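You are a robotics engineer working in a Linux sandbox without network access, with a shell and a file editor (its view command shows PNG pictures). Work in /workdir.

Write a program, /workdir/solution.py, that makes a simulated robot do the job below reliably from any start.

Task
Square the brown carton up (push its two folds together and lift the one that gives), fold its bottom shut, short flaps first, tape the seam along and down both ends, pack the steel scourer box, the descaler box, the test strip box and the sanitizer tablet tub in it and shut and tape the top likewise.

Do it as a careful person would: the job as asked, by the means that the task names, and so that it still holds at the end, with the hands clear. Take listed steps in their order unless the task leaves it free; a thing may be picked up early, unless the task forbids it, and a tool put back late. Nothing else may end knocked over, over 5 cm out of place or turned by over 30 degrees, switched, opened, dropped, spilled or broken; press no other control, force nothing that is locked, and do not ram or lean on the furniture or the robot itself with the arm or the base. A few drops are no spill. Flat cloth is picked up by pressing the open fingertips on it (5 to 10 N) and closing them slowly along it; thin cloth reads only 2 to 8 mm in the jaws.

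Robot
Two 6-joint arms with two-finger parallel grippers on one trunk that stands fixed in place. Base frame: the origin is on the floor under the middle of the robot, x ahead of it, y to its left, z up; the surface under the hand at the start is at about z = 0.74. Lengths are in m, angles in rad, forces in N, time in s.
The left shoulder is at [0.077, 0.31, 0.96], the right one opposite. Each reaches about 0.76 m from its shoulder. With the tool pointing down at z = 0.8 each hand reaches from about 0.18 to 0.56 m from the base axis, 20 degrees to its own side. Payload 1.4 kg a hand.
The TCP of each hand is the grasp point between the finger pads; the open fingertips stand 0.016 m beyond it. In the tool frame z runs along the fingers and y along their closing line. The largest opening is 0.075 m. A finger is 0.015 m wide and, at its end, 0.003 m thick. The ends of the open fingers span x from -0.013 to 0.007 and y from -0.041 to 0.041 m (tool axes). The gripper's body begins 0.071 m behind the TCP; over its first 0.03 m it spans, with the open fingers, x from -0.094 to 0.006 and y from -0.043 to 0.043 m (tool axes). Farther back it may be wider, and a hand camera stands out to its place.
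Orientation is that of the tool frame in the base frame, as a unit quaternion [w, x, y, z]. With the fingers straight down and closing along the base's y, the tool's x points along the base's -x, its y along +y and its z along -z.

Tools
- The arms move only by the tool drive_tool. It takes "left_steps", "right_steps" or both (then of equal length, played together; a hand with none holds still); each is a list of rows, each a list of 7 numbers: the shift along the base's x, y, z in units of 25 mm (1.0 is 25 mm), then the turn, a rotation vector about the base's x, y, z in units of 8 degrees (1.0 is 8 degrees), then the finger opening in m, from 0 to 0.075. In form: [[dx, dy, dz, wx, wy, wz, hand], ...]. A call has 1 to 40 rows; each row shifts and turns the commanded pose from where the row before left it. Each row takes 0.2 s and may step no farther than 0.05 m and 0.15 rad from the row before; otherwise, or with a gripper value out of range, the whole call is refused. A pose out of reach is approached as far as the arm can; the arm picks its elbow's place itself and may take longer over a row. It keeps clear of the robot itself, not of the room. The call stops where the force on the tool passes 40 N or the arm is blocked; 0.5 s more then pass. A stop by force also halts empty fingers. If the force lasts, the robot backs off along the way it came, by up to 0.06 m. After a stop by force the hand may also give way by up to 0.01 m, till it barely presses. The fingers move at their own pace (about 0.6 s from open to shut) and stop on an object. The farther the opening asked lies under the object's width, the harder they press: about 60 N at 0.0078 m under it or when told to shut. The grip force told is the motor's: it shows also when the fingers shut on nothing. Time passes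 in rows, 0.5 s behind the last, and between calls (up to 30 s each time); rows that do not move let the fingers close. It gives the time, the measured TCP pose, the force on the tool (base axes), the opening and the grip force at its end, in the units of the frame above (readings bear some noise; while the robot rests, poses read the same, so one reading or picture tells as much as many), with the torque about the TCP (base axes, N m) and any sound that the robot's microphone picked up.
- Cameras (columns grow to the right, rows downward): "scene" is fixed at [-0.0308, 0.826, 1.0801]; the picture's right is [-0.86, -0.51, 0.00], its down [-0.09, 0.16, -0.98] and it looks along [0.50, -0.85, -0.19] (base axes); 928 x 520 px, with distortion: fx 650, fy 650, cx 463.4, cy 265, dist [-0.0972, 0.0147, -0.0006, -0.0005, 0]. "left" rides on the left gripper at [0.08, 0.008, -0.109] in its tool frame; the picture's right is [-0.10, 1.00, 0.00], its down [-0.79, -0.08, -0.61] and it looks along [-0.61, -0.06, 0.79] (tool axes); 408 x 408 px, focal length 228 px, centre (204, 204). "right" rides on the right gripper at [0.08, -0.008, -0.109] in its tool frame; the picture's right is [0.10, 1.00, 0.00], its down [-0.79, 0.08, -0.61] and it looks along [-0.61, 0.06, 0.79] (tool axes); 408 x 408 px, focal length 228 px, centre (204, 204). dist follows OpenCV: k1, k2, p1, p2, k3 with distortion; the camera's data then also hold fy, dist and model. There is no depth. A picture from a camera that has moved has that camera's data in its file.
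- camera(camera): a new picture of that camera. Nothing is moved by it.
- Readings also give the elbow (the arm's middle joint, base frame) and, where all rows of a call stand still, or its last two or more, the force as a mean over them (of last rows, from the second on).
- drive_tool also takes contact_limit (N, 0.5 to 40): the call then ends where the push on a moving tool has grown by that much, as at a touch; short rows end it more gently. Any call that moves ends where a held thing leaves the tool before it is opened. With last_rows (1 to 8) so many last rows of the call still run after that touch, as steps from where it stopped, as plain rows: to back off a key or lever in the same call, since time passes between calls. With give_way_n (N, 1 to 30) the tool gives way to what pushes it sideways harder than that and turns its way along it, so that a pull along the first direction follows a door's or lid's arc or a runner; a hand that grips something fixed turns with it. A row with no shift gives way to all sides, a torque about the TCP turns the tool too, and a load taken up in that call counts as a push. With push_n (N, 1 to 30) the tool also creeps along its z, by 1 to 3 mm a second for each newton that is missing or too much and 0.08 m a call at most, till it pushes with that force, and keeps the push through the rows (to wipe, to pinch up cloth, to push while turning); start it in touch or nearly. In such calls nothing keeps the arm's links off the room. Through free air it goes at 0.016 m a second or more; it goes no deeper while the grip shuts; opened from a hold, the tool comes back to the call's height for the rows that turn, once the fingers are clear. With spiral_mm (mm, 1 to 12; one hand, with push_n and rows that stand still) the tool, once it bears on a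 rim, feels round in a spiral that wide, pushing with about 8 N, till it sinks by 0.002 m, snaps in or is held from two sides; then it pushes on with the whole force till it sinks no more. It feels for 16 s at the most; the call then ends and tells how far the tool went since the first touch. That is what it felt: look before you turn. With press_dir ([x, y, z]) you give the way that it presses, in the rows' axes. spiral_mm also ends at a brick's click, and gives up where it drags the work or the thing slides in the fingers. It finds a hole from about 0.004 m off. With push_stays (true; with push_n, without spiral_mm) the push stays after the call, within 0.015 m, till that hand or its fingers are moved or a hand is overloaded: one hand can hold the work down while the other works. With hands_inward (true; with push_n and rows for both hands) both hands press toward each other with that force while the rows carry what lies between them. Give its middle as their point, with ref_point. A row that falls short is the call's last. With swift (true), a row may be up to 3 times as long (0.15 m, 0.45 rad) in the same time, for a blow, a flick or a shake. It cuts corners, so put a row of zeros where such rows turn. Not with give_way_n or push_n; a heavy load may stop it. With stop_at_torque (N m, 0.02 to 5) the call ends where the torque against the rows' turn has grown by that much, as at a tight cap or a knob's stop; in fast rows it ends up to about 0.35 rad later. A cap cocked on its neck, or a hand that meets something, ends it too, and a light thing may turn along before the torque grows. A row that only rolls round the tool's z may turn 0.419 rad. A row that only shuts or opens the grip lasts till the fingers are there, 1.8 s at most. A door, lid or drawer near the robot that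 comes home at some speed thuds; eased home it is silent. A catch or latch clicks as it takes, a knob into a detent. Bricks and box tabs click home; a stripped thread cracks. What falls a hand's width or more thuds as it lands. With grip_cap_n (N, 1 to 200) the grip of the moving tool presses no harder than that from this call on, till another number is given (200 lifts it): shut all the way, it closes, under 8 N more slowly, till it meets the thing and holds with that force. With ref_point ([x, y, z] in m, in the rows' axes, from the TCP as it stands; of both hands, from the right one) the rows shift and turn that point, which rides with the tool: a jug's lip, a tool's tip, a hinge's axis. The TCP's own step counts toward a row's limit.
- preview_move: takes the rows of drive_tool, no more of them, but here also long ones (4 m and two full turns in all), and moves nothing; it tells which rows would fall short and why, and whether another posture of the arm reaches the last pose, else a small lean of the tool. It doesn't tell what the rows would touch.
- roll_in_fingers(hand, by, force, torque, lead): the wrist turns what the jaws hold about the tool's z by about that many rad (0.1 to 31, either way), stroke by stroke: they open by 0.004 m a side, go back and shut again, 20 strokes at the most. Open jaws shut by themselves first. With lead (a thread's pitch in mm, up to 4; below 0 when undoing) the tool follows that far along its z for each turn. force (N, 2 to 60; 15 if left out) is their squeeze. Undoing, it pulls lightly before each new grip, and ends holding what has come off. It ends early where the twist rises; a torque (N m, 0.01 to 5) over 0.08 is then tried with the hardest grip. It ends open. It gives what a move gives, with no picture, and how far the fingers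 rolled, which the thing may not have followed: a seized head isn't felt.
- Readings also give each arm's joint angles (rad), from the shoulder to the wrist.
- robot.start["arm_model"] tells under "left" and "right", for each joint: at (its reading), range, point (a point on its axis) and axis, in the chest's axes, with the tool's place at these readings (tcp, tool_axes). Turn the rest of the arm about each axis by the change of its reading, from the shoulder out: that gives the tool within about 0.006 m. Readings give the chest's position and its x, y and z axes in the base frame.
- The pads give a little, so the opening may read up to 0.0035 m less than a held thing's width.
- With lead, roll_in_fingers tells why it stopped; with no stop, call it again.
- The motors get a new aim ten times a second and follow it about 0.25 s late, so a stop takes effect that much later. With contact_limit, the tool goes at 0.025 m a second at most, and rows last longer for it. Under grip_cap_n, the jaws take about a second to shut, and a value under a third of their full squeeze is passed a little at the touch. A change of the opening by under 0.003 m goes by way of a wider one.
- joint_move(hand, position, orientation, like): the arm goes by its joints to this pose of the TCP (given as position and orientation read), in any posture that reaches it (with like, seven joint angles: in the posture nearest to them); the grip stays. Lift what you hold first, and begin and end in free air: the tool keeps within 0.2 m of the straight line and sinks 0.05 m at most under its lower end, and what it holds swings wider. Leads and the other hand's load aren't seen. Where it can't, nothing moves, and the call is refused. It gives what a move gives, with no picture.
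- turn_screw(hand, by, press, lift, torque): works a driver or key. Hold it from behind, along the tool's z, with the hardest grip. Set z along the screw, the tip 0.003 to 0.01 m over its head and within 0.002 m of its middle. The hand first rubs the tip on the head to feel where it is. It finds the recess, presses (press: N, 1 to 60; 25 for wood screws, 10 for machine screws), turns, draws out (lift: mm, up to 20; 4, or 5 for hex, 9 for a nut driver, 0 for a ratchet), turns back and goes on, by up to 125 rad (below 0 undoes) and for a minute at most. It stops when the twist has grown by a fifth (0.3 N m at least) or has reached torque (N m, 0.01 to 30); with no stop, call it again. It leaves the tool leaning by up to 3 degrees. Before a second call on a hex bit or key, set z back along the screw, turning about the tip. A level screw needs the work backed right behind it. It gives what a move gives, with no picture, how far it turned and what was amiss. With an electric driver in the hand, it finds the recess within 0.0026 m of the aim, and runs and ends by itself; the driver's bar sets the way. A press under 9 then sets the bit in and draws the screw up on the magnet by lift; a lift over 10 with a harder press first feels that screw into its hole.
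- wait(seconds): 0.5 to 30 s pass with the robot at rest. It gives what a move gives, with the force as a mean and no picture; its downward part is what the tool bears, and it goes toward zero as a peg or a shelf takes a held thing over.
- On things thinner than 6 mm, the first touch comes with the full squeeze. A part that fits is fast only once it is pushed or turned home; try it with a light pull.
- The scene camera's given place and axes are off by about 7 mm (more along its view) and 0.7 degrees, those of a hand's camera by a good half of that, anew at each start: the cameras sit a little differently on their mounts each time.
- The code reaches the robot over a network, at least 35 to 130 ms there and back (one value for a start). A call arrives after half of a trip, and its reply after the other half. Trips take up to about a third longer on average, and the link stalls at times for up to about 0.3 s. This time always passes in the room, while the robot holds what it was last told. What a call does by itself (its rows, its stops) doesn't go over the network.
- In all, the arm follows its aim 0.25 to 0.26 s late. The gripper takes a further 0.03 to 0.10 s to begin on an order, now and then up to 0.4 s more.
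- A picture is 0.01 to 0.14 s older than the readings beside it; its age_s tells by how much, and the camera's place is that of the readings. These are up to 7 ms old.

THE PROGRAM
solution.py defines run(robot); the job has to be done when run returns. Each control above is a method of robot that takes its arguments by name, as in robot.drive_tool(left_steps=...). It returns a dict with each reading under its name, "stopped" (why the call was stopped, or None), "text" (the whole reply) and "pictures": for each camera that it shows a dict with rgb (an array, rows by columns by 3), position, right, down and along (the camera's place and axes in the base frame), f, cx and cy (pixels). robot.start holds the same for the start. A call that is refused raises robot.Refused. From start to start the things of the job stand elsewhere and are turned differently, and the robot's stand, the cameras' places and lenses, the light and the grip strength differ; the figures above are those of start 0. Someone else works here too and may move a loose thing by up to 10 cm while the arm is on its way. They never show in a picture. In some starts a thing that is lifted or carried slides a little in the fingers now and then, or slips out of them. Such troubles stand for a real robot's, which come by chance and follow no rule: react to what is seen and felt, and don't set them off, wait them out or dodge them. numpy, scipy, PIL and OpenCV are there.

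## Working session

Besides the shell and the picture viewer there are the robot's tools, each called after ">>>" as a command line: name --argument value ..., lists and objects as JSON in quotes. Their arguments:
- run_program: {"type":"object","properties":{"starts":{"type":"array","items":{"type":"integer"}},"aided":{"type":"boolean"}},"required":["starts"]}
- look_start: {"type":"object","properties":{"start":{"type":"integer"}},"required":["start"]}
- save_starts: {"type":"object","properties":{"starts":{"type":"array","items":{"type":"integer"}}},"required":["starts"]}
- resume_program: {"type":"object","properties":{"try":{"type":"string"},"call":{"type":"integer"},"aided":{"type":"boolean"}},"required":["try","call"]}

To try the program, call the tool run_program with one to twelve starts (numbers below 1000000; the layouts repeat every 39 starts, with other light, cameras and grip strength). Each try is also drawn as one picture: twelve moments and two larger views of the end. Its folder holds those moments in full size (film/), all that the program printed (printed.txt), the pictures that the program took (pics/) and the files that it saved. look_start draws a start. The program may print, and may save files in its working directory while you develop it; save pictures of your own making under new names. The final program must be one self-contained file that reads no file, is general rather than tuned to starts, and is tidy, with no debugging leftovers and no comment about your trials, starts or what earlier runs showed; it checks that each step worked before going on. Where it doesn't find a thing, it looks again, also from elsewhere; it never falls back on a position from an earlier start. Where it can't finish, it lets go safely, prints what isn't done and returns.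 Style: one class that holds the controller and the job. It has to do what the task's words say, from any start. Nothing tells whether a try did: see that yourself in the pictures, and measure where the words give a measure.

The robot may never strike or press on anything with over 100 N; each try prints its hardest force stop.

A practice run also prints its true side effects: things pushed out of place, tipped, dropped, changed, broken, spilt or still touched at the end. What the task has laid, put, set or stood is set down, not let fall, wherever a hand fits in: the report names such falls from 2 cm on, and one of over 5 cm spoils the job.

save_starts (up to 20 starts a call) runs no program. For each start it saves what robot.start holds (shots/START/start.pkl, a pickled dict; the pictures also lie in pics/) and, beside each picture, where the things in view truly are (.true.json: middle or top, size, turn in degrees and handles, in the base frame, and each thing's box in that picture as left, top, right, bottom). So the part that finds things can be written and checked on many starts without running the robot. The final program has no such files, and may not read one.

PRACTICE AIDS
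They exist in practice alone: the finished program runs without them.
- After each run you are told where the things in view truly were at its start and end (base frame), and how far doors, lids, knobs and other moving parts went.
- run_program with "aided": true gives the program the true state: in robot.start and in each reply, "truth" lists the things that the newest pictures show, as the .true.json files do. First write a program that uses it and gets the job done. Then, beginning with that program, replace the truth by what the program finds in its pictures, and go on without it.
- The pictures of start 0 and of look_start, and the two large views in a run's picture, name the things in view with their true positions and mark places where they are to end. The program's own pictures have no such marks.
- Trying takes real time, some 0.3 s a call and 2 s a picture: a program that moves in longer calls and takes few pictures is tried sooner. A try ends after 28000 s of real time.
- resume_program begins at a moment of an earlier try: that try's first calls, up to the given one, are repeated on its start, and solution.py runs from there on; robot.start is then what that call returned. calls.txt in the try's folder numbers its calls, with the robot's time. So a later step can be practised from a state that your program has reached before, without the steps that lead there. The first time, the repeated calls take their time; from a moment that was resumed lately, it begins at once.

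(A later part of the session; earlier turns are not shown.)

```bash
cd /workdir && ls && wc -l src/*.py
```

```text
__pycache__
b.sh
crop.py
dev
dry.py
last.sh
mk.sh
mont.py
pics
r.sh
runs
shots
solution.py
src
start0
tmp
  319 src/a_head.py
  159 src/b_ctl.py
   70 src/b_plan.py
   77 src/c_see.py
  198 src/d_fold.py
  112 src/e_tape.py
  126 src/f_pack.py
   77 src/z_dev.py
 1138 total
```

```bash
cd /workdir && cat src/a_head.py
```

```text
import contextlib
import itertools

import cv2
import numpy as np
from scipy.ndimage import map_coordinates
from scipy.optimize import least_squares
from scipy.spatial.distance import cdist
from scipy.spatial.transform import Rotation

SIDE = {'left': 1, 'right': -1}
TABLE = 0.74
UP = np.array([0, 0, 1.0])
DOWN = np.diag([-1.0, 1, -1])
CORNERS = np.array(list(itertools.product((0, 1.0), repeat=3)))

# Arm: link frames, joint limits, joint stiffness (N m / rad) and the lag that friction causes (rad).
FLANGE = np.array([[0, 0, 1], [0, 1, 0], [-1, 0, 0.0]])
WRIST_TO_TCP = np.array([0.044, 0, 0.1663])
LOW = np.array([-2.5, -1.536, 0.035, -1.536, -1.536, -2.059])
HIGH = np.array([2.5, 2.059, 3.054, 1.536, 1.536, 2.059])
LEVER = np.array([0.45, 0.45, 0.35, 0.25, 0.18, 0.06])
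STIFFNESS = np.array([80, 80, 80, 10, 10, 10.0])
LAG = np.radians([0.22, 0.1, 0.62, 0.8, 0.8, 0.72])
OPEN = 0.075
TIP = np.array([0.005, 0, 0.016])
OUTER_TIP = TIP - [0, OPEN / 2, 0]

# Balls (x, y, z, radius) that cover one finger, from its pad outward, and the rest of the hand.
FINGER_BALLS = np.array([(-3, 2, 11, 5), (-3, 3, 0, 7), (-5, 6, -18, 11), (-25, 5, -18, 9), (-7, 8, -38, 14), (-30, 8, -38, 14), (-50, 6, -40, 10),
                         (-8, 11, -60, 15), (-35, 11, -60, 15), (-62, 10, -58, 13), (-85, 10, -60, 11)]) / 1000
HAND_BALLS = np.array([*itertools.product((-77, -44, -11), (-27, 0, 27), [-85], [19]), (-44, 0, -115, 33), (-44, 0, -145, 33),
                       (-44, 0, -180, 34), (15, 0, -125, 10), (40, 0, -125, 10), (62, 0, -125, 10), (87, 0, -120, 21)]) / 1000

# Outlines of the open fingertips in the right hand's picture (px), and the points that they start from.
TIP_OUTLINES = (np.array([(-21, 25), (-3, 0), (0, 0), (2, 2), (3, 12), (1, 27)], float),
                np.array([(-7, 27), (-7, 11), (-3.5, 1.5), (-1, 0), (2, 0.5), (16, 25)], float))
TIP_POINTS = np.array([[0.0068, -0.0385, 0.0145], [0.0066, 0.0397, 0.0145]])
HAND_OUTLINE = np.array([(142, 165), (110, 195), (45, 243), (2, 300), (60, 408), (340, 408), (385, 298), (272, 176),
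                         (252, 180), (252, 300), (205, 300), (195, 272), (143, 268), (151, 185)], float)

# Carton: inner length and width, height of the long walls, flap length, board thickness.
LENGTH, WIDTH, HEIGHT, FLAP, BOARD = 0.24, 0.17, 0.112, 0.086, 0.0035
END, FLANK = LENGTH / 2 + BOARD, WIDTH / 2 + BOARD

WORK_SPOT = np.array([0.39, -0.2, -1.3])

# Things to pack: their size, and their place in the carton, along and across it.
ITEMS = {'steel scourer box': (0.095, 0.055, 0.045), 'descaler box': (0.09, 0.05, 0.036), 'test strip box': (0.075, 0.04, 0.026),
         'sanitizer tablet tub': (0.05, 0.05, 0.045)}
BERTHS = dict(zip(ITEMS, ((0.042, 0.027), (-0.046, -0.033), (0.056, -0.035), (-0.05, 0.027))))

# Tape gun, in its own axes: x from the handle to the nose, z up as it lies.
GUN_HEIGHT, GUN_WEIGHT, GUN_MIDDLE, HANDLE_WIDTH = 0.029, 4.5, np.array([0.02, 0, 0]), 0.022
ROLL, ROLLER, ROLLER_RADIUS = np.array([0.028, 0.0075, 0]), np.array([0.1405, -0.05, 0]), 0.013
GUN_BALLS = np.array([(-138, -17, 0, 18), (-105, -17, 0, 18), (-70, -17, 0, 18), (-35, -17, 0, 18), (105, -35, 0, 28),
                      *[(28 + 32 * np.cos(a), 7.5 + 32 * np.sin(a), 0, 29) for a in np.arange(6) * np.pi / 3],
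                      (140, -50, 15, 14), (140, -50, -15, 14), (127, -25, 15, 14), (127, -25, -15, 14)]) / 1000


def turn(vector):
    return Rotation.from_rotvec(np.asarray(vector, float)).as_matrix()


def turn_vector(matrix):
    return Rotation.from_matrix(matrix).as_rotvec()


def rx(a):
    c, s = np.cos(a), np.sin(a)
    return np.array([[1, 0, 0], [0, c, -s], [0, s, c]])


def ry(a):
    c, s = np.cos(a), np.sin(a)
    return np.array([[c, 0, s], [0, 1, 0], [-s, 0, c]])


def rz(a):
    c, s = np.cos(a), np.sin(a)
    return np.array([[c, -s, 0], [s, c, 0], [0, 0, 1]])


def rad(degrees):
    return np.radians(degrees)


def unit(v):
    return np.asarray(v, float) / np.linalg.norm(v)


def heading(a):
    return np.array([np.cos(a), np.sin(a), 0])


def frame(z, x):
    """The orientation with this z axis whose x axis is nearest to the given one."""
    z = unit(z)
    x = unit(x - z * (z @ x))
    return np.c_[x, np.cross(z, x), z]


def arm_base(hand):
    return np.array([0.06, 0.3 * SIDE[hand], 0.96])


def forward(hand, a):
    """TCP position, tool orientation and the shoulder, elbow and two wrist points."""
    R = rz(a[0])
    shoulder = arm_base(hand) + 0.02 * R[:, 0]
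    R = R @ ry(a[1])
    elbow = shoulder + 0.264 * R[:, 2]
    R = R @ ry(a[2] - np.pi / 2)
    pitch = elbow + R @ [0.245, 0, 0.06]
    R = R @ ry(a[3])
    wrist = pitch + 0.074 * R[:, 0]
    R = R @ rz(a[4]) @ rx(a[5]) @ FLANGE
    return wrist + R @ WRIST_TO_TCP, R, (shoulder, elbow, pitch, wrist)


def inverse(hand, p, R):
    """Joint angles for a TCP pose. If it is too far away, the elbow bends backward."""
    wrist = p - R @ WRIST_TO_TCP - arm_base(hand)
    yaw = np.arctan2(wrist[1], wrist[0])
    M = rz(-yaw) @ R @ FLANGE.T
    pitch = np.arctan2(-M[2, 0], M[0, 0])
    pitch += 2 * np.pi * (pitch < -np.pi / 2)
    r = np.hypot(*wrist[:2]) - 0.02 - 0.074 * np.cos(pitch)
    z = wrist[2] + 0.074 * np.sin(pitch)
    upper, fore = 0.264, np.hypot(0.245, 0.06)
    c = (r * r + z * z - upper ** 2 - fore ** 2) / (2 * upper * fore)
    bend = np.arccos(np.clip(c, -1, 1)) - 3 * max(c - 1, 0)
    shoulder = np.arctan2(r, z) - np.arctan2(fore * np.sin(bend), upper + fore * np.cos(bend))
    elbow = bend + np.arctan2(0.06, 0.245)
    return np.array([yaw, shoulder, elbow, pitch - shoulder - elbow + np.pi / 2,
                     np.arcsin(np.clip(M[1, 0], -1, 1)), np.arctan2(-M[1, 2], M[1, 1])])


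def jacobian(hand, a, at):
    """Velocity and turn rate of the tool point `at` for each joint."""
    p, R, (shoulder, elbow, pitch, wrist) = forward(hand, a)
    side = rz(a[0])[:, 1]
    swing = rz(a[0]) @ ry(a[1] + a[2] + a[3] - np.pi / 2)[:, 2]
    axes = np.array([UP, side, side, side, swing, R[:, 2]])
    pivots = np.array([arm_base(hand), shoulder, elbow, pitch, wrist, wrist])
    return np.c_[np.cross(axes, p + R @ at - pivots), axes].T


def friction(a):
    """How far each joint lags behind its command. The shoulder's friction grows with its load."""
    reach = 0.264 * np.sin(a[1]) + 0.252 * np.sin(a[1] + a[2] - 0.24)
    return LAG + [0, rad(2.6) * abs(reach), 0, 0, 0, 0]


def arm_balls(hand, a, opening, held):
    """Balls that cover an arm, as rows of centre, radius and the gap that each should keep from things."""
    p, R, (shoulder, elbow, pitch, wrist) = forward(hand, a)
    finger = FINGER_BALLS + [0, opening / 2, 0, 0]
    tool = np.r_[finger, finger * [1, -1, 1, 1], HAND_BALLS]
    fore, swing = (rz(a[0]) @ ry(angle - np.pi / 2)[:, 2] for angle in (a[1] + a[2], a[1] + a[2] + a[3]))
    links = np.r_[np.linspace(shoulder, elbow, 5)[2:], np.linspace(elbow + 0.06 * fore, pitch, 6), [wrist + 0.04 * swing]]
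    return np.r_[np.c_[p + tool[:, :3] @ R.T, tool[:, 3], np.clip(-0.25 * tool[:, 2] - 0.002, -0.005, 0.015)],
                 np.c_[p + held[:, :3] @ R.T, held[:, 3], np.full(len(held), -0.012)],
                 np.c_[links, np.full((len(links), 2), (0.04, 0.02))]]


def gaps(balls, slabs):
    """The distance of each ball from the nearest block."""
    edges = slabs[:, [4, 2, 1]] - slabs[:, :1]
    size = np.linalg.norm(edges, axis=2)
    beyond = np.abs(np.einsum('bsk,sek->bse', balls[:, None, :3] - slabs.mean(1), edges / size[..., None])) - size / 2
    return (np.linalg.norm(np.maximum(beyond, 0), axis=2) + np.minimum(beyond.max(2), 0)).min(1) - balls[:, 3]


def block(centre, size, axes=np.eye(3)):
    edges = (axes * size).T
    return slab(centre - edges.sum(0) / 2, *edges)


def slab(corner, a, b, c):
    """The eight corners of the block that three edges span."""
    return corner + CORNERS @ np.array([a, b, c])


def carton_slabs(corner, bottom, top):
    """Walls and flaps about the carton's middle: x along the long walls, z from bottom to top.

    `corner` is the angle between the walls, `bottom` and `top` how far the four flaps are folded in.
    """
    long, short = np.array([LENGTH, 0, 0]), WIDTH * heading(-corner)
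    start, slabs = -(long + short) / 2, []
    for k, side in enumerate((long, short, -long, -short)):
        along = unit(side)
        out = np.cross(UP, along)
        half = HEIGHT / 2 - k % 2 * 0.004
        slabs.append(slab(start - half * UP, side, 2 * half * UP, BOARD * out))
        for end, fold in ((-UP, bottom[k]), (UP, top[k])):
            way, face = np.cos(fold) * end - np.sin(fold) * out, np.cos(fold) * out + np.sin(fold) * end
            hinge = start + half * end + BOARD / 2 * out + 0.003 * along
            slabs.append(slab(hinge - BOARD / 2 * face, side - 0.006 * along, FLAP * way, BOARD * face))
        start = start + side
    return np.array(slabs)


def carton_model(x, y, yaw, roll, corner, bottom, top):
    """The carton on the table. `yaw` points along the long walls to the right, `roll` turns it about that line."""
    slabs = carton_slabs(corner, bottom, top) @ (rz(yaw) @ rx(roll)).T
    return slabs + [x, y, TABLE - slabs[..., 2].min()]


def pairs(long, short):
    """Fold angles of the four flaps of one end, from degrees."""
    return rad([long, short, long, short])


def gun_slabs(p, yaw):
    parts = (((-0.094, -0.017, 0), (0.125, 0.034, 0.022)), (ROLL, (0.11, 0.11, 0.054)), ((0.12, -0.04, 0), (0.07, 0.05, 0.056)))
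    return np.array([block(np.array(centre), size) for centre, size in parts]) @ rz(yaw).T + p


def pointing(way, dip, swing=0, roll=0):
    """A tool along this level direction, dipped, swung about the vertical and rolled, all in degrees."""
    way, dip = rz(rad(swing)) @ way, rad(dip)
    return frame(np.cos(dip) * way - np.sin(dip) * UP, -np.sin(dip) * way - np.cos(dip) * UP) @ rz(rad(roll))


def blend(ends, f):
    """Values between the first and the second half of `ends`."""
    first, last = np.reshape(ends, (2, -1))
    return first + f * (last - first)


PLATFORM = block([-0.04, 0, 0.7], [0.404, 0.88, 0.32])[None]

# How the right hand holds the gun: the point on the handle and the tool's orientation, in the gun's axes.
TO_CARRY = np.array([-0.07, -0.017, -0.005]), ry(rad(-25)) @ DOWN
TO_TAPE = np.array([-0.052, -0.017, -0.005]), ry(rad(-20)) @ DOWN @ rz(np.pi)


def project(view, points, eye=None):
    position, axes = eye or view['eye']
    q = (points - position) @ axes
    return q[..., :2] / np.maximum(q[..., 2:], 0.01) * view['f'] + [view['cx'], view['cy']]


def sample(image, pixels, **options):
    return map_coordinates(image, np.moveaxis(pixels[..., ::-1], -1, 0), **{'order': 1, 'mode': 'nearest', **options})


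def brownness(rgb):
    rgb = rgb.astype(np.float32)
    return (rgb[..., 0] - rgb[..., 2]) / (rgb.mean(2) + 25)


def outline(view, slabs, eye=None, step=5):
    """Points on the silhouette of these blocks, as (block, corner, corner, fraction), and its normals."""
    height, width = view['rgb'].shape[:2]
    covered = np.zeros((2 * height, 2 * width), np.uint8)
    places, normals = [], []
    for k, corners in enumerate(np.clip(project(view, slabs, eye), -3000, 3000)):
        hull = cv2.convexHull(corners.astype(np.float32), returnPoints=False)[:, 0]
        cv2.fillConvexPoly(covered, np.int32(np.round(corners[hull] * 32)), 1, 8, 4)
        for a, b in zip(hull, np.roll(hull, -1)):
            edge = corners[b] - corners[a]
            count = min(80, int(np.linalg.norm(edge) / step))
            places += [(k, a, b, (i + 0.5) / count) for i in range(count)]
            normals += [unit([edge[1], -edge[0]])] * count if count else []
    places, normals = np.reshape(places, (-1, 4)), np.reshape(normals, (-1, 2))
    pixels = project(view, on_edges(slabs, places), eye)
    keep = ((pixels > 3) & (pixels < [width - 4, height - 4])).all(1)
    for off in (0.8, 2.5):
        keep &= sample(covered, 2 * (pixels + off * normals), order=0) == 0
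    return places[keep], normals[keep], pixels[keep]


def on_edges(slabs, places):
    k, a, b = places[:, :3].astype(int).T
    return slabs[k, a] + places[:, 3:] * (slabs[k, b] - slabs[k, a])


def find_edges(score, hidden, pixels, normals, reach):
    """How far along each normal the score drops from high to low, and whether it does."""
    steps = np.arange(-reach - 2, reach + 2.1, 0.5)
    line = pixels[:, None] + normals[:, None] * steps[:, None]
    value, blind = sample(score, line), sample(hidden, line, order=0, mode='constant', cval=1)
    drop, steps = value[:, :-6] - value[:, 6:], steps[3:-3]
    drop[(blind[:, :-6] | blind[:, 6:] > 0) | (value[:, 6:] > 0.22)] = 0
    best = np.argmax(drop * np.exp(-0.5 * (steps / reach / 1.5) ** 2), 1)
    strength = drop[np.arange(len(best)), best]
    weight = np.clip(drop - strength[:, None] / 2, 0, None) * (np.abs(steps - steps[best][:, None]) <= 2.5)
    return (weight * steps).sum(1) / (weight.sum(1) + 1e-9), (strength > 0.25) & (np.abs(steps[best]) < reach)


def find_fingertips(view):
    """Pixels of the two open fingertips, or None where they do not stand out from what is behind them."""
    mirror = -SIDE[view['hand']]
    grey, found = view['rgb'].max(2).astype(np.float32)[:, ::mirror], []
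    for shape, best in zip(TIP_OUTLINES, ((141, 171), (265, 181))):
        along = np.linspace(0, len(shape) - 1, 400)
        line = np.c_[[np.interp(along, range(len(shape)), c) for c in shape.T]].T
        arc = np.r_[0, np.cumsum(np.linalg.norm(np.diff(line, axis=0), axis=1))]
        line = line[np.searchsorted(arc, np.arange(0.5, arc[-1]))]
        normals = np.gradient(line, axis=0) @ [[0, -1], [1, 0]]
        normals /= np.linalg.norm(normals, axis=1, keepdims=True)
        for reach, step in ((22, 1), (1.2, 0.1)):
            tries = np.stack(np.meshgrid(*[np.arange(-reach, reach + 0.01, step)] * 2), -1).reshape(-1, 1, 2) + best
            outer, inner = sample(grey, tries + line + normals), sample(grey, tries + line - normals)
            contrast = ((outer - inner) / (outer + inner + 20)).mean(1)
            best = tries[contrast.argmax(), 0]
        if contrast.max() < 0.2:
            return None
        found.append(best if mirror > 0 else [len(grey[0]) - 1 - best[0], best[1]])
    return np.array(found)


class Failed(Exception):
    """A step of the job did not work."""
```

```bash
cd /workdir && cat src/b_ctl.py src/b_plan.py
```

```text
class CartonJob:
    """Controller of both arms, perception and the steps of the job."""

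    def __init__(self, robot):
        self.robot = robot
        self.reply = robot.start
        self.errors = {h: np.zeros(15) for h in SIDE}
        self.first_joints = {h: self.read_joints(h) for h in SIDE}
        self.opening = {h: OPEN for h in SIDE}
        self.payload = {h: (0.0, np.zeros(3)) for h in SIDE}
        self.held = {h: np.zeros((0, 4)) for h in SIDE}
        self.obstacles = {'table': [block([0.5, 0, TABLE - 0.1], [3, 3, 0.2])], 'platform': PLATFORM}
        self.carton, self.gun, self.grasp, self.items = {}, None, None, {}
        self.command, self.aim, self.lag, self.wrench = {}, {}, {}, {}
        for hand in SIDE:
            self.take_command(hand)

    # ------------------------------------------------------------------ arm control

    def read_joints(self, hand):
        q, s = self.reply[hand + '_joint angles'], -SIDE[hand]
        return np.array([s * q[0], q[1], q[3], q[4], -s * (q[5] - np.pi / 2), s * q[6]])

    def place(self, hand, joints, at=(0, 0, 0), errors=None):
        """Where the tool point `at` truly is at these motor angles, and the tool's orientation."""
        errors = self.errors[hand] if errors is None else errors
        p, R, _ = forward(hand, joints + errors[:6])
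        return p + R @ at + errors[6:9], R

    def pose(self, hand, at=(0, 0, 0)):
        return self.place(hand, self.read_joints(hand), at)

    def aimed(self, hand, at=(0, 0, 0)):
        return self.place(hand, self.aim[hand], at)

    def take_command(self, hand):
        """Take the pose in which the hand stands as the robot's command."""
        w, x, y, z = self.reply[hand + '_orientation']
        self.command[hand] = np.array(self.reply[hand + '_position']), Rotation.from_quat([x, y, z, w]).as_matrix()
        self.aim[hand] = self.read_joints(hand)
        self.lag[hand], self.wrench[hand] = np.zeros(6), np.zeros(6)

    def stay(self, hand):
        """After a move that was cut short, tell the robot anew to hold the hand where it is."""
        self.take_command(hand)
        with contextlib.suppress(self.robot.Refused):
            self.reply = self.robot.joint_move(hand=hand, position=self.reply[hand + '_position'], orientation=self.reply[hand + '_orientation'],
                                               like=self.reply[hand + '_joint angles'])

    def solve(self, hand, p, R, at=(0, 0, 0)):
        """Motor angles that put the tool point `at` at this pose, and their distance from the limits."""
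        a = inverse(hand, np.asarray(p) - R @ at - self.errors[hand][6:9], R) - self.errors[hand][:6]
        return a, min((a - LOW).min(), (HIGH - a).min(), a[2] - 0.35)

    def move(self, step=0.03, rows=1, **paths):
        """Drive one or both hands through waypoints, both in time with each other.

        A waypoint is a dict with any of p (place of the tool point `at`), R, w (opening) and F (force
        to exert there), or with q for motor angles; what is left out stays as it is.
        """
        paths = {h: path if isinstance(path, list) else [path] for h, path in paths.items()}
        now = {h: (self.aim[h], self.opening[h], self.wrench[h]) for h in paths}
        samples = {h: [] for h in paths}
        for k in range(max(map(len, paths.values()))):
            legs = {h: self.leg(h, now[h], path[k] if k < len(path) else {}, step) for h, path in paths.items()}
            count = max(rows, *(n for n, _ in legs.values()))
            for h, (_, along) in legs.items():
                samples[h] += [along((i + 1) / count) for i in range(count)]
                now[h] = samples[h][-1]
        self.play(samples)

    def leg(self, hand, start, to, step):
        """The number of rows that one leg of a path needs, and its state as a function of progress."""
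        a0, opening, wrench0 = start
        at = np.asarray(to.get('at', (0, 0, 0)), float)
        p0, R0 = self.place(hand, a0, at)
        p1, R1 = np.asarray(to.get('p', p0), float), to.get('R', R0)
        spin = turn_vector(R1 @ R0.T)
        wrench1 = wrench0
        if 'F' in to:
            wrench1 = np.r_[to['F'], np.cross(R1 @ at, to['F'])]
        if 'q' in to:
            need = np.abs((to['q'] - a0) * [1.3, 1.3, 1.3, 1, 1, 0.8]).max() / min(0.1, 3 * step)
        else:
            need = max(np.linalg.norm(p1 - p0) / step, np.linalg.norm(spin) / min(0.1, 5 * step))

        def along(f):
            if 'q' in to:
                a = a0 + f * (to['q'] - a0)
            else:
                a, margin = self.solve(hand, p0 + f * (p1 - p0), turn(f * spin) @ R0, at)
                if margin < -0.03:
                    raise Failed(f'the {hand} arm cannot reach {np.round(p1, 3)}')
            return a, float(to.get('w', opening)), wrench0 + f * (wrench1 - wrench0)

        return int(np.ceil(need + np.linalg.norm(wrench1[:3] - wrench0[:3]) / 2.5 - 1e-6)), along

    def play(self, samples):
        """Send the samples as rows. The command leads by what friction, payload and pressing take."""
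        rows = {h: [] for h in samples}
        for step in zip(*samples.values()):
            targets = {}
            for hand, (a, opening, wrench) in zip(samples, step):
                change = a - self.aim[hand]
                wanted = np.sign(change) * friction(a) - self.lag[hand]
                self.lag[hand] += np.clip(wanted, -3 * np.abs(change), 3 * np.abs(change))
                self.aim[hand], self.opening[hand], self.wrench[hand] = a, opening, wrench
                weight, centre = self.payload[hand]
                torque = jacobian(hand, a, np.zeros(3)).T @ wrench + jacobian(hand, a, centre)[2] * weight
                lead = self.lag[hand] + torque / STIFFNESS
                lead /= max(1, np.linalg.norm(forward(hand, a + lead)[0] - forward(hand, a)[0]) / 0.085)
                p, R, _ = forward(hand, np.clip(a + lead, LOW + 0.01, HIGH - 0.01))
                targets[hand] = p - self.command[hand][0], turn_vector(R @ self.command[hand][1].T)
                self.command[hand] = p, R
            parts = int(max(max(np.linalg.norm(d) / 0.049, np.linalg.norm(t) / 0.148) for d, t in targets.values())) + 1
            for hand, (d, t) in targets.items():
                rows[hand] += [[*(d / parts / 0.025).tolist(), *(t / parts / rad(8)).tolist(), self.opening[hand]]] * parts
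        for k in range(0, max(map(len, rows.values())), 40):
            self.reply = self.robot.drive_tool(**{h + '_steps': r[k:k + 40] for h, r in rows.items()})
            if self.reply['stopped'] or 'out of reach' in self.reply['text']:
                why = self.reply['stopped'] or 'out of reach'
                for hand in SIDE:
                    self.stay(hand)
                raise Failed(f'a move was stopped ({why})')

    def settle(self, *hands, within=0.001, tries=5):
        """Take out what friction leaves of the position error of hands that touch nothing."""
        for _ in range(tries):
            off = [h for h in hands if np.linalg.norm(self.pose(h, TIP)[0] - self.aimed(h, TIP)[0]) > within]
            if not off:
                break
            for hand in off:
                error = self.aim[hand] - self.read_joints(hand)
                way = np.sign(error)
                lag = way * np.maximum(way * (self.lag[hand] + error), 0.75 * friction(self.aim[hand]))
                self.lag[hand] = np.where(np.abs(error) * LEVER > within / 2, np.clip(lag, -0.08, 0.08), self.lag[hand])
            self.move(**{hand: {} for hand in off})

    def follow(self, paths, first=0, last=None, step=0.015):
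        self.move(step, **{hand: path[first:last] for hand, path in paths.items()})

    def push(self, paths, first=0, last=None, within=0.005, most=6):
        """Follow waypoints against a resistance along their `way`, harder or softer where a hand trails or leads.

        Tells whether the hands got through.
        """
        extra = dict.fromkeys(paths, 0.0)
        for ways in list(zip(*paths.values()))[first:last]:
            for _ in range(3):
                self.move(0.012, **{h: dict(to, F=to['F'] + extra[h] * to['way']) for h, to in zip(paths, ways)})
                behind = {h: (to['p'] - self.pose(h, to['at'])[0]) @ to['way'] for h, to in zip(paths, ways)}
                for hand, to in zip(paths, ways):
                    give = to['way'] @ jacobian(hand, self.aim[hand], to['at'])[:3]
                    extra[hand] = np.clip(extra[hand] + 0.7 * behind[hand] / (give / STIFFNESS @ give), -most / 2, most)
                if max(behind.values()) < within:
                    break
            if max(behind.values()) > 3 * within:
                return False
        return True

    # ------------------------------------------------------------------ planning

    def slabs(self, *but):
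        return np.array([s for name, slabs in self.obstacles.items() if name not in but for s in slabs])

    def balls(self, hand, joints, opening):
        balls = arm_balls(hand, joints + self.errors[hand][:6], opening, self.held[hand])
        balls[:, :3] += self.errors[hand][6:9]
        return balls

    def shortfalls(self, paths, fixed):
        """By how much these paths lack joint range and clearance: 0 is ample, from 1 on they cannot be run.

        The robot stops short of its own platform by its readings, so that gap counts without their errors too.
        A waypoint's `avoid` holds blocks that stand there at that moment only, `spare` a gap for the fingertips too.
        """
        joints, opening, lacks = dict(self.aim), dict(self.opening), []
        balls = {h: self.balls(h, joints[h], opening[h]) for h in SIDE}
        for k, step in enumerate(zip(*paths.values())):
            for hand, to in zip(paths, step):
                a = to['q'] if 'q' in to else self.solve(hand, to['p'], to['R'], to.get('at', np.zeros(3)))[0]
                opening[hand] = to.get('w', opening[hand])
                own = balls[hand] = self.balls(hand, a, opening[hand])
                lacks.append(np.r_[LOW + 0.16 - a, a + 0.16 - HIGH, 0.55 - a[2]] / 0.15)
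                wanted = np.maximum(own[:, 4], to.get('spare', -1))
                lacks.append((wanted - gaps(own, np.r_[fixed, to['avoid']] if 'avoid' in to else fixed)) / np.maximum(wanted, 0.008))
                as_read = own - np.r_[self.place(hand, a)[0] - forward(hand, a)[0], 0, 0]
                lacks.append((0.027 - gaps(as_read, PLATFORM)) / 0.015)
                lacks.append(np.abs(a - joints[hand]) - (1.2 if k and 'apart' not in to else 9))
                joints[hand] = a
            left, right = balls['left'], balls['right']
            between = (cdist(left[:, :3], right[:, :3]) - right[:, 3]).min(1) - left[:, 3]
            lacks.append(1 - between / 0.025)
        return np.maximum(np.concatenate(lacks), 0)

    def choose(self, plan, usual, spread, but=(), tries=6):
        """The parameters near the usual ones for which `plan` gives paths with ample room, and their worst shortfall."""
        fixed, usual, spread = self.slabs(*but), np.asarray(usual, float), np.asarray(spread, float)
        random, best = np.random.default_rng(0), None
        for k in range(tries):
            fit = least_squares(lambda x: np.r_[self.shortfalls(plan(*(usual + spread * x)), fixed), 0.3 * x],
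                                random.uniform(-1.8, 1.8, len(usual)) * (k > 0), bounds=(-2, 2), max_nfev=25, ftol=0.003)
            best = fit if best is None or fit.cost < best.cost else best
            worst = best.fun[:-len(usual)].max()
            if worst < 0.5:
                break
        return usual + spread * best.x, worst

    def planned(self, plan, usual, spread, but=()):
        x, worst = self.choose(plan, usual, spread, but)
        if worst > 1:
            raise Failed('there is no room for the arms')
        return plan(*x)

    def travel(self, **goals):
        """Bring the hands through free air to these waypoints, round whatever stands between."""
        ends = {h: to['q'] if 'q' in to else self.solve(h, to['p'], to['R'], to.get('at', np.zeros(3)))[0] for h, to in goals.items()}
        widths = {h: to.get('w', self.opening[h]) for h, to in goals.items()}

        def plan(*x):
            paths = {}
            for (hand, end), bends in zip(ends.items(), np.reshape(x, (-1, 2, 6))):
                f = np.linspace(0, 1, 13)[1:, None]
                way = self.aim[hand] + f * (end - self.aim[hand]) + np.sin(np.pi * f * [1, 2]) @ bends
                paths[hand] = [dict(q=q, w=np.interp(t, [0.3, 0.7], [self.opening[hand], widths[hand]]), spare=min(0.025, 0.15 * min(t, 1 - t)))
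                               for q, t in zip(way, f[:, 0])]
            return paths

        self.move(step=0.04, **self.planned(plan, np.zeros(12 * len(goals)), np.full(12 * len(goals), 0.4)))
```

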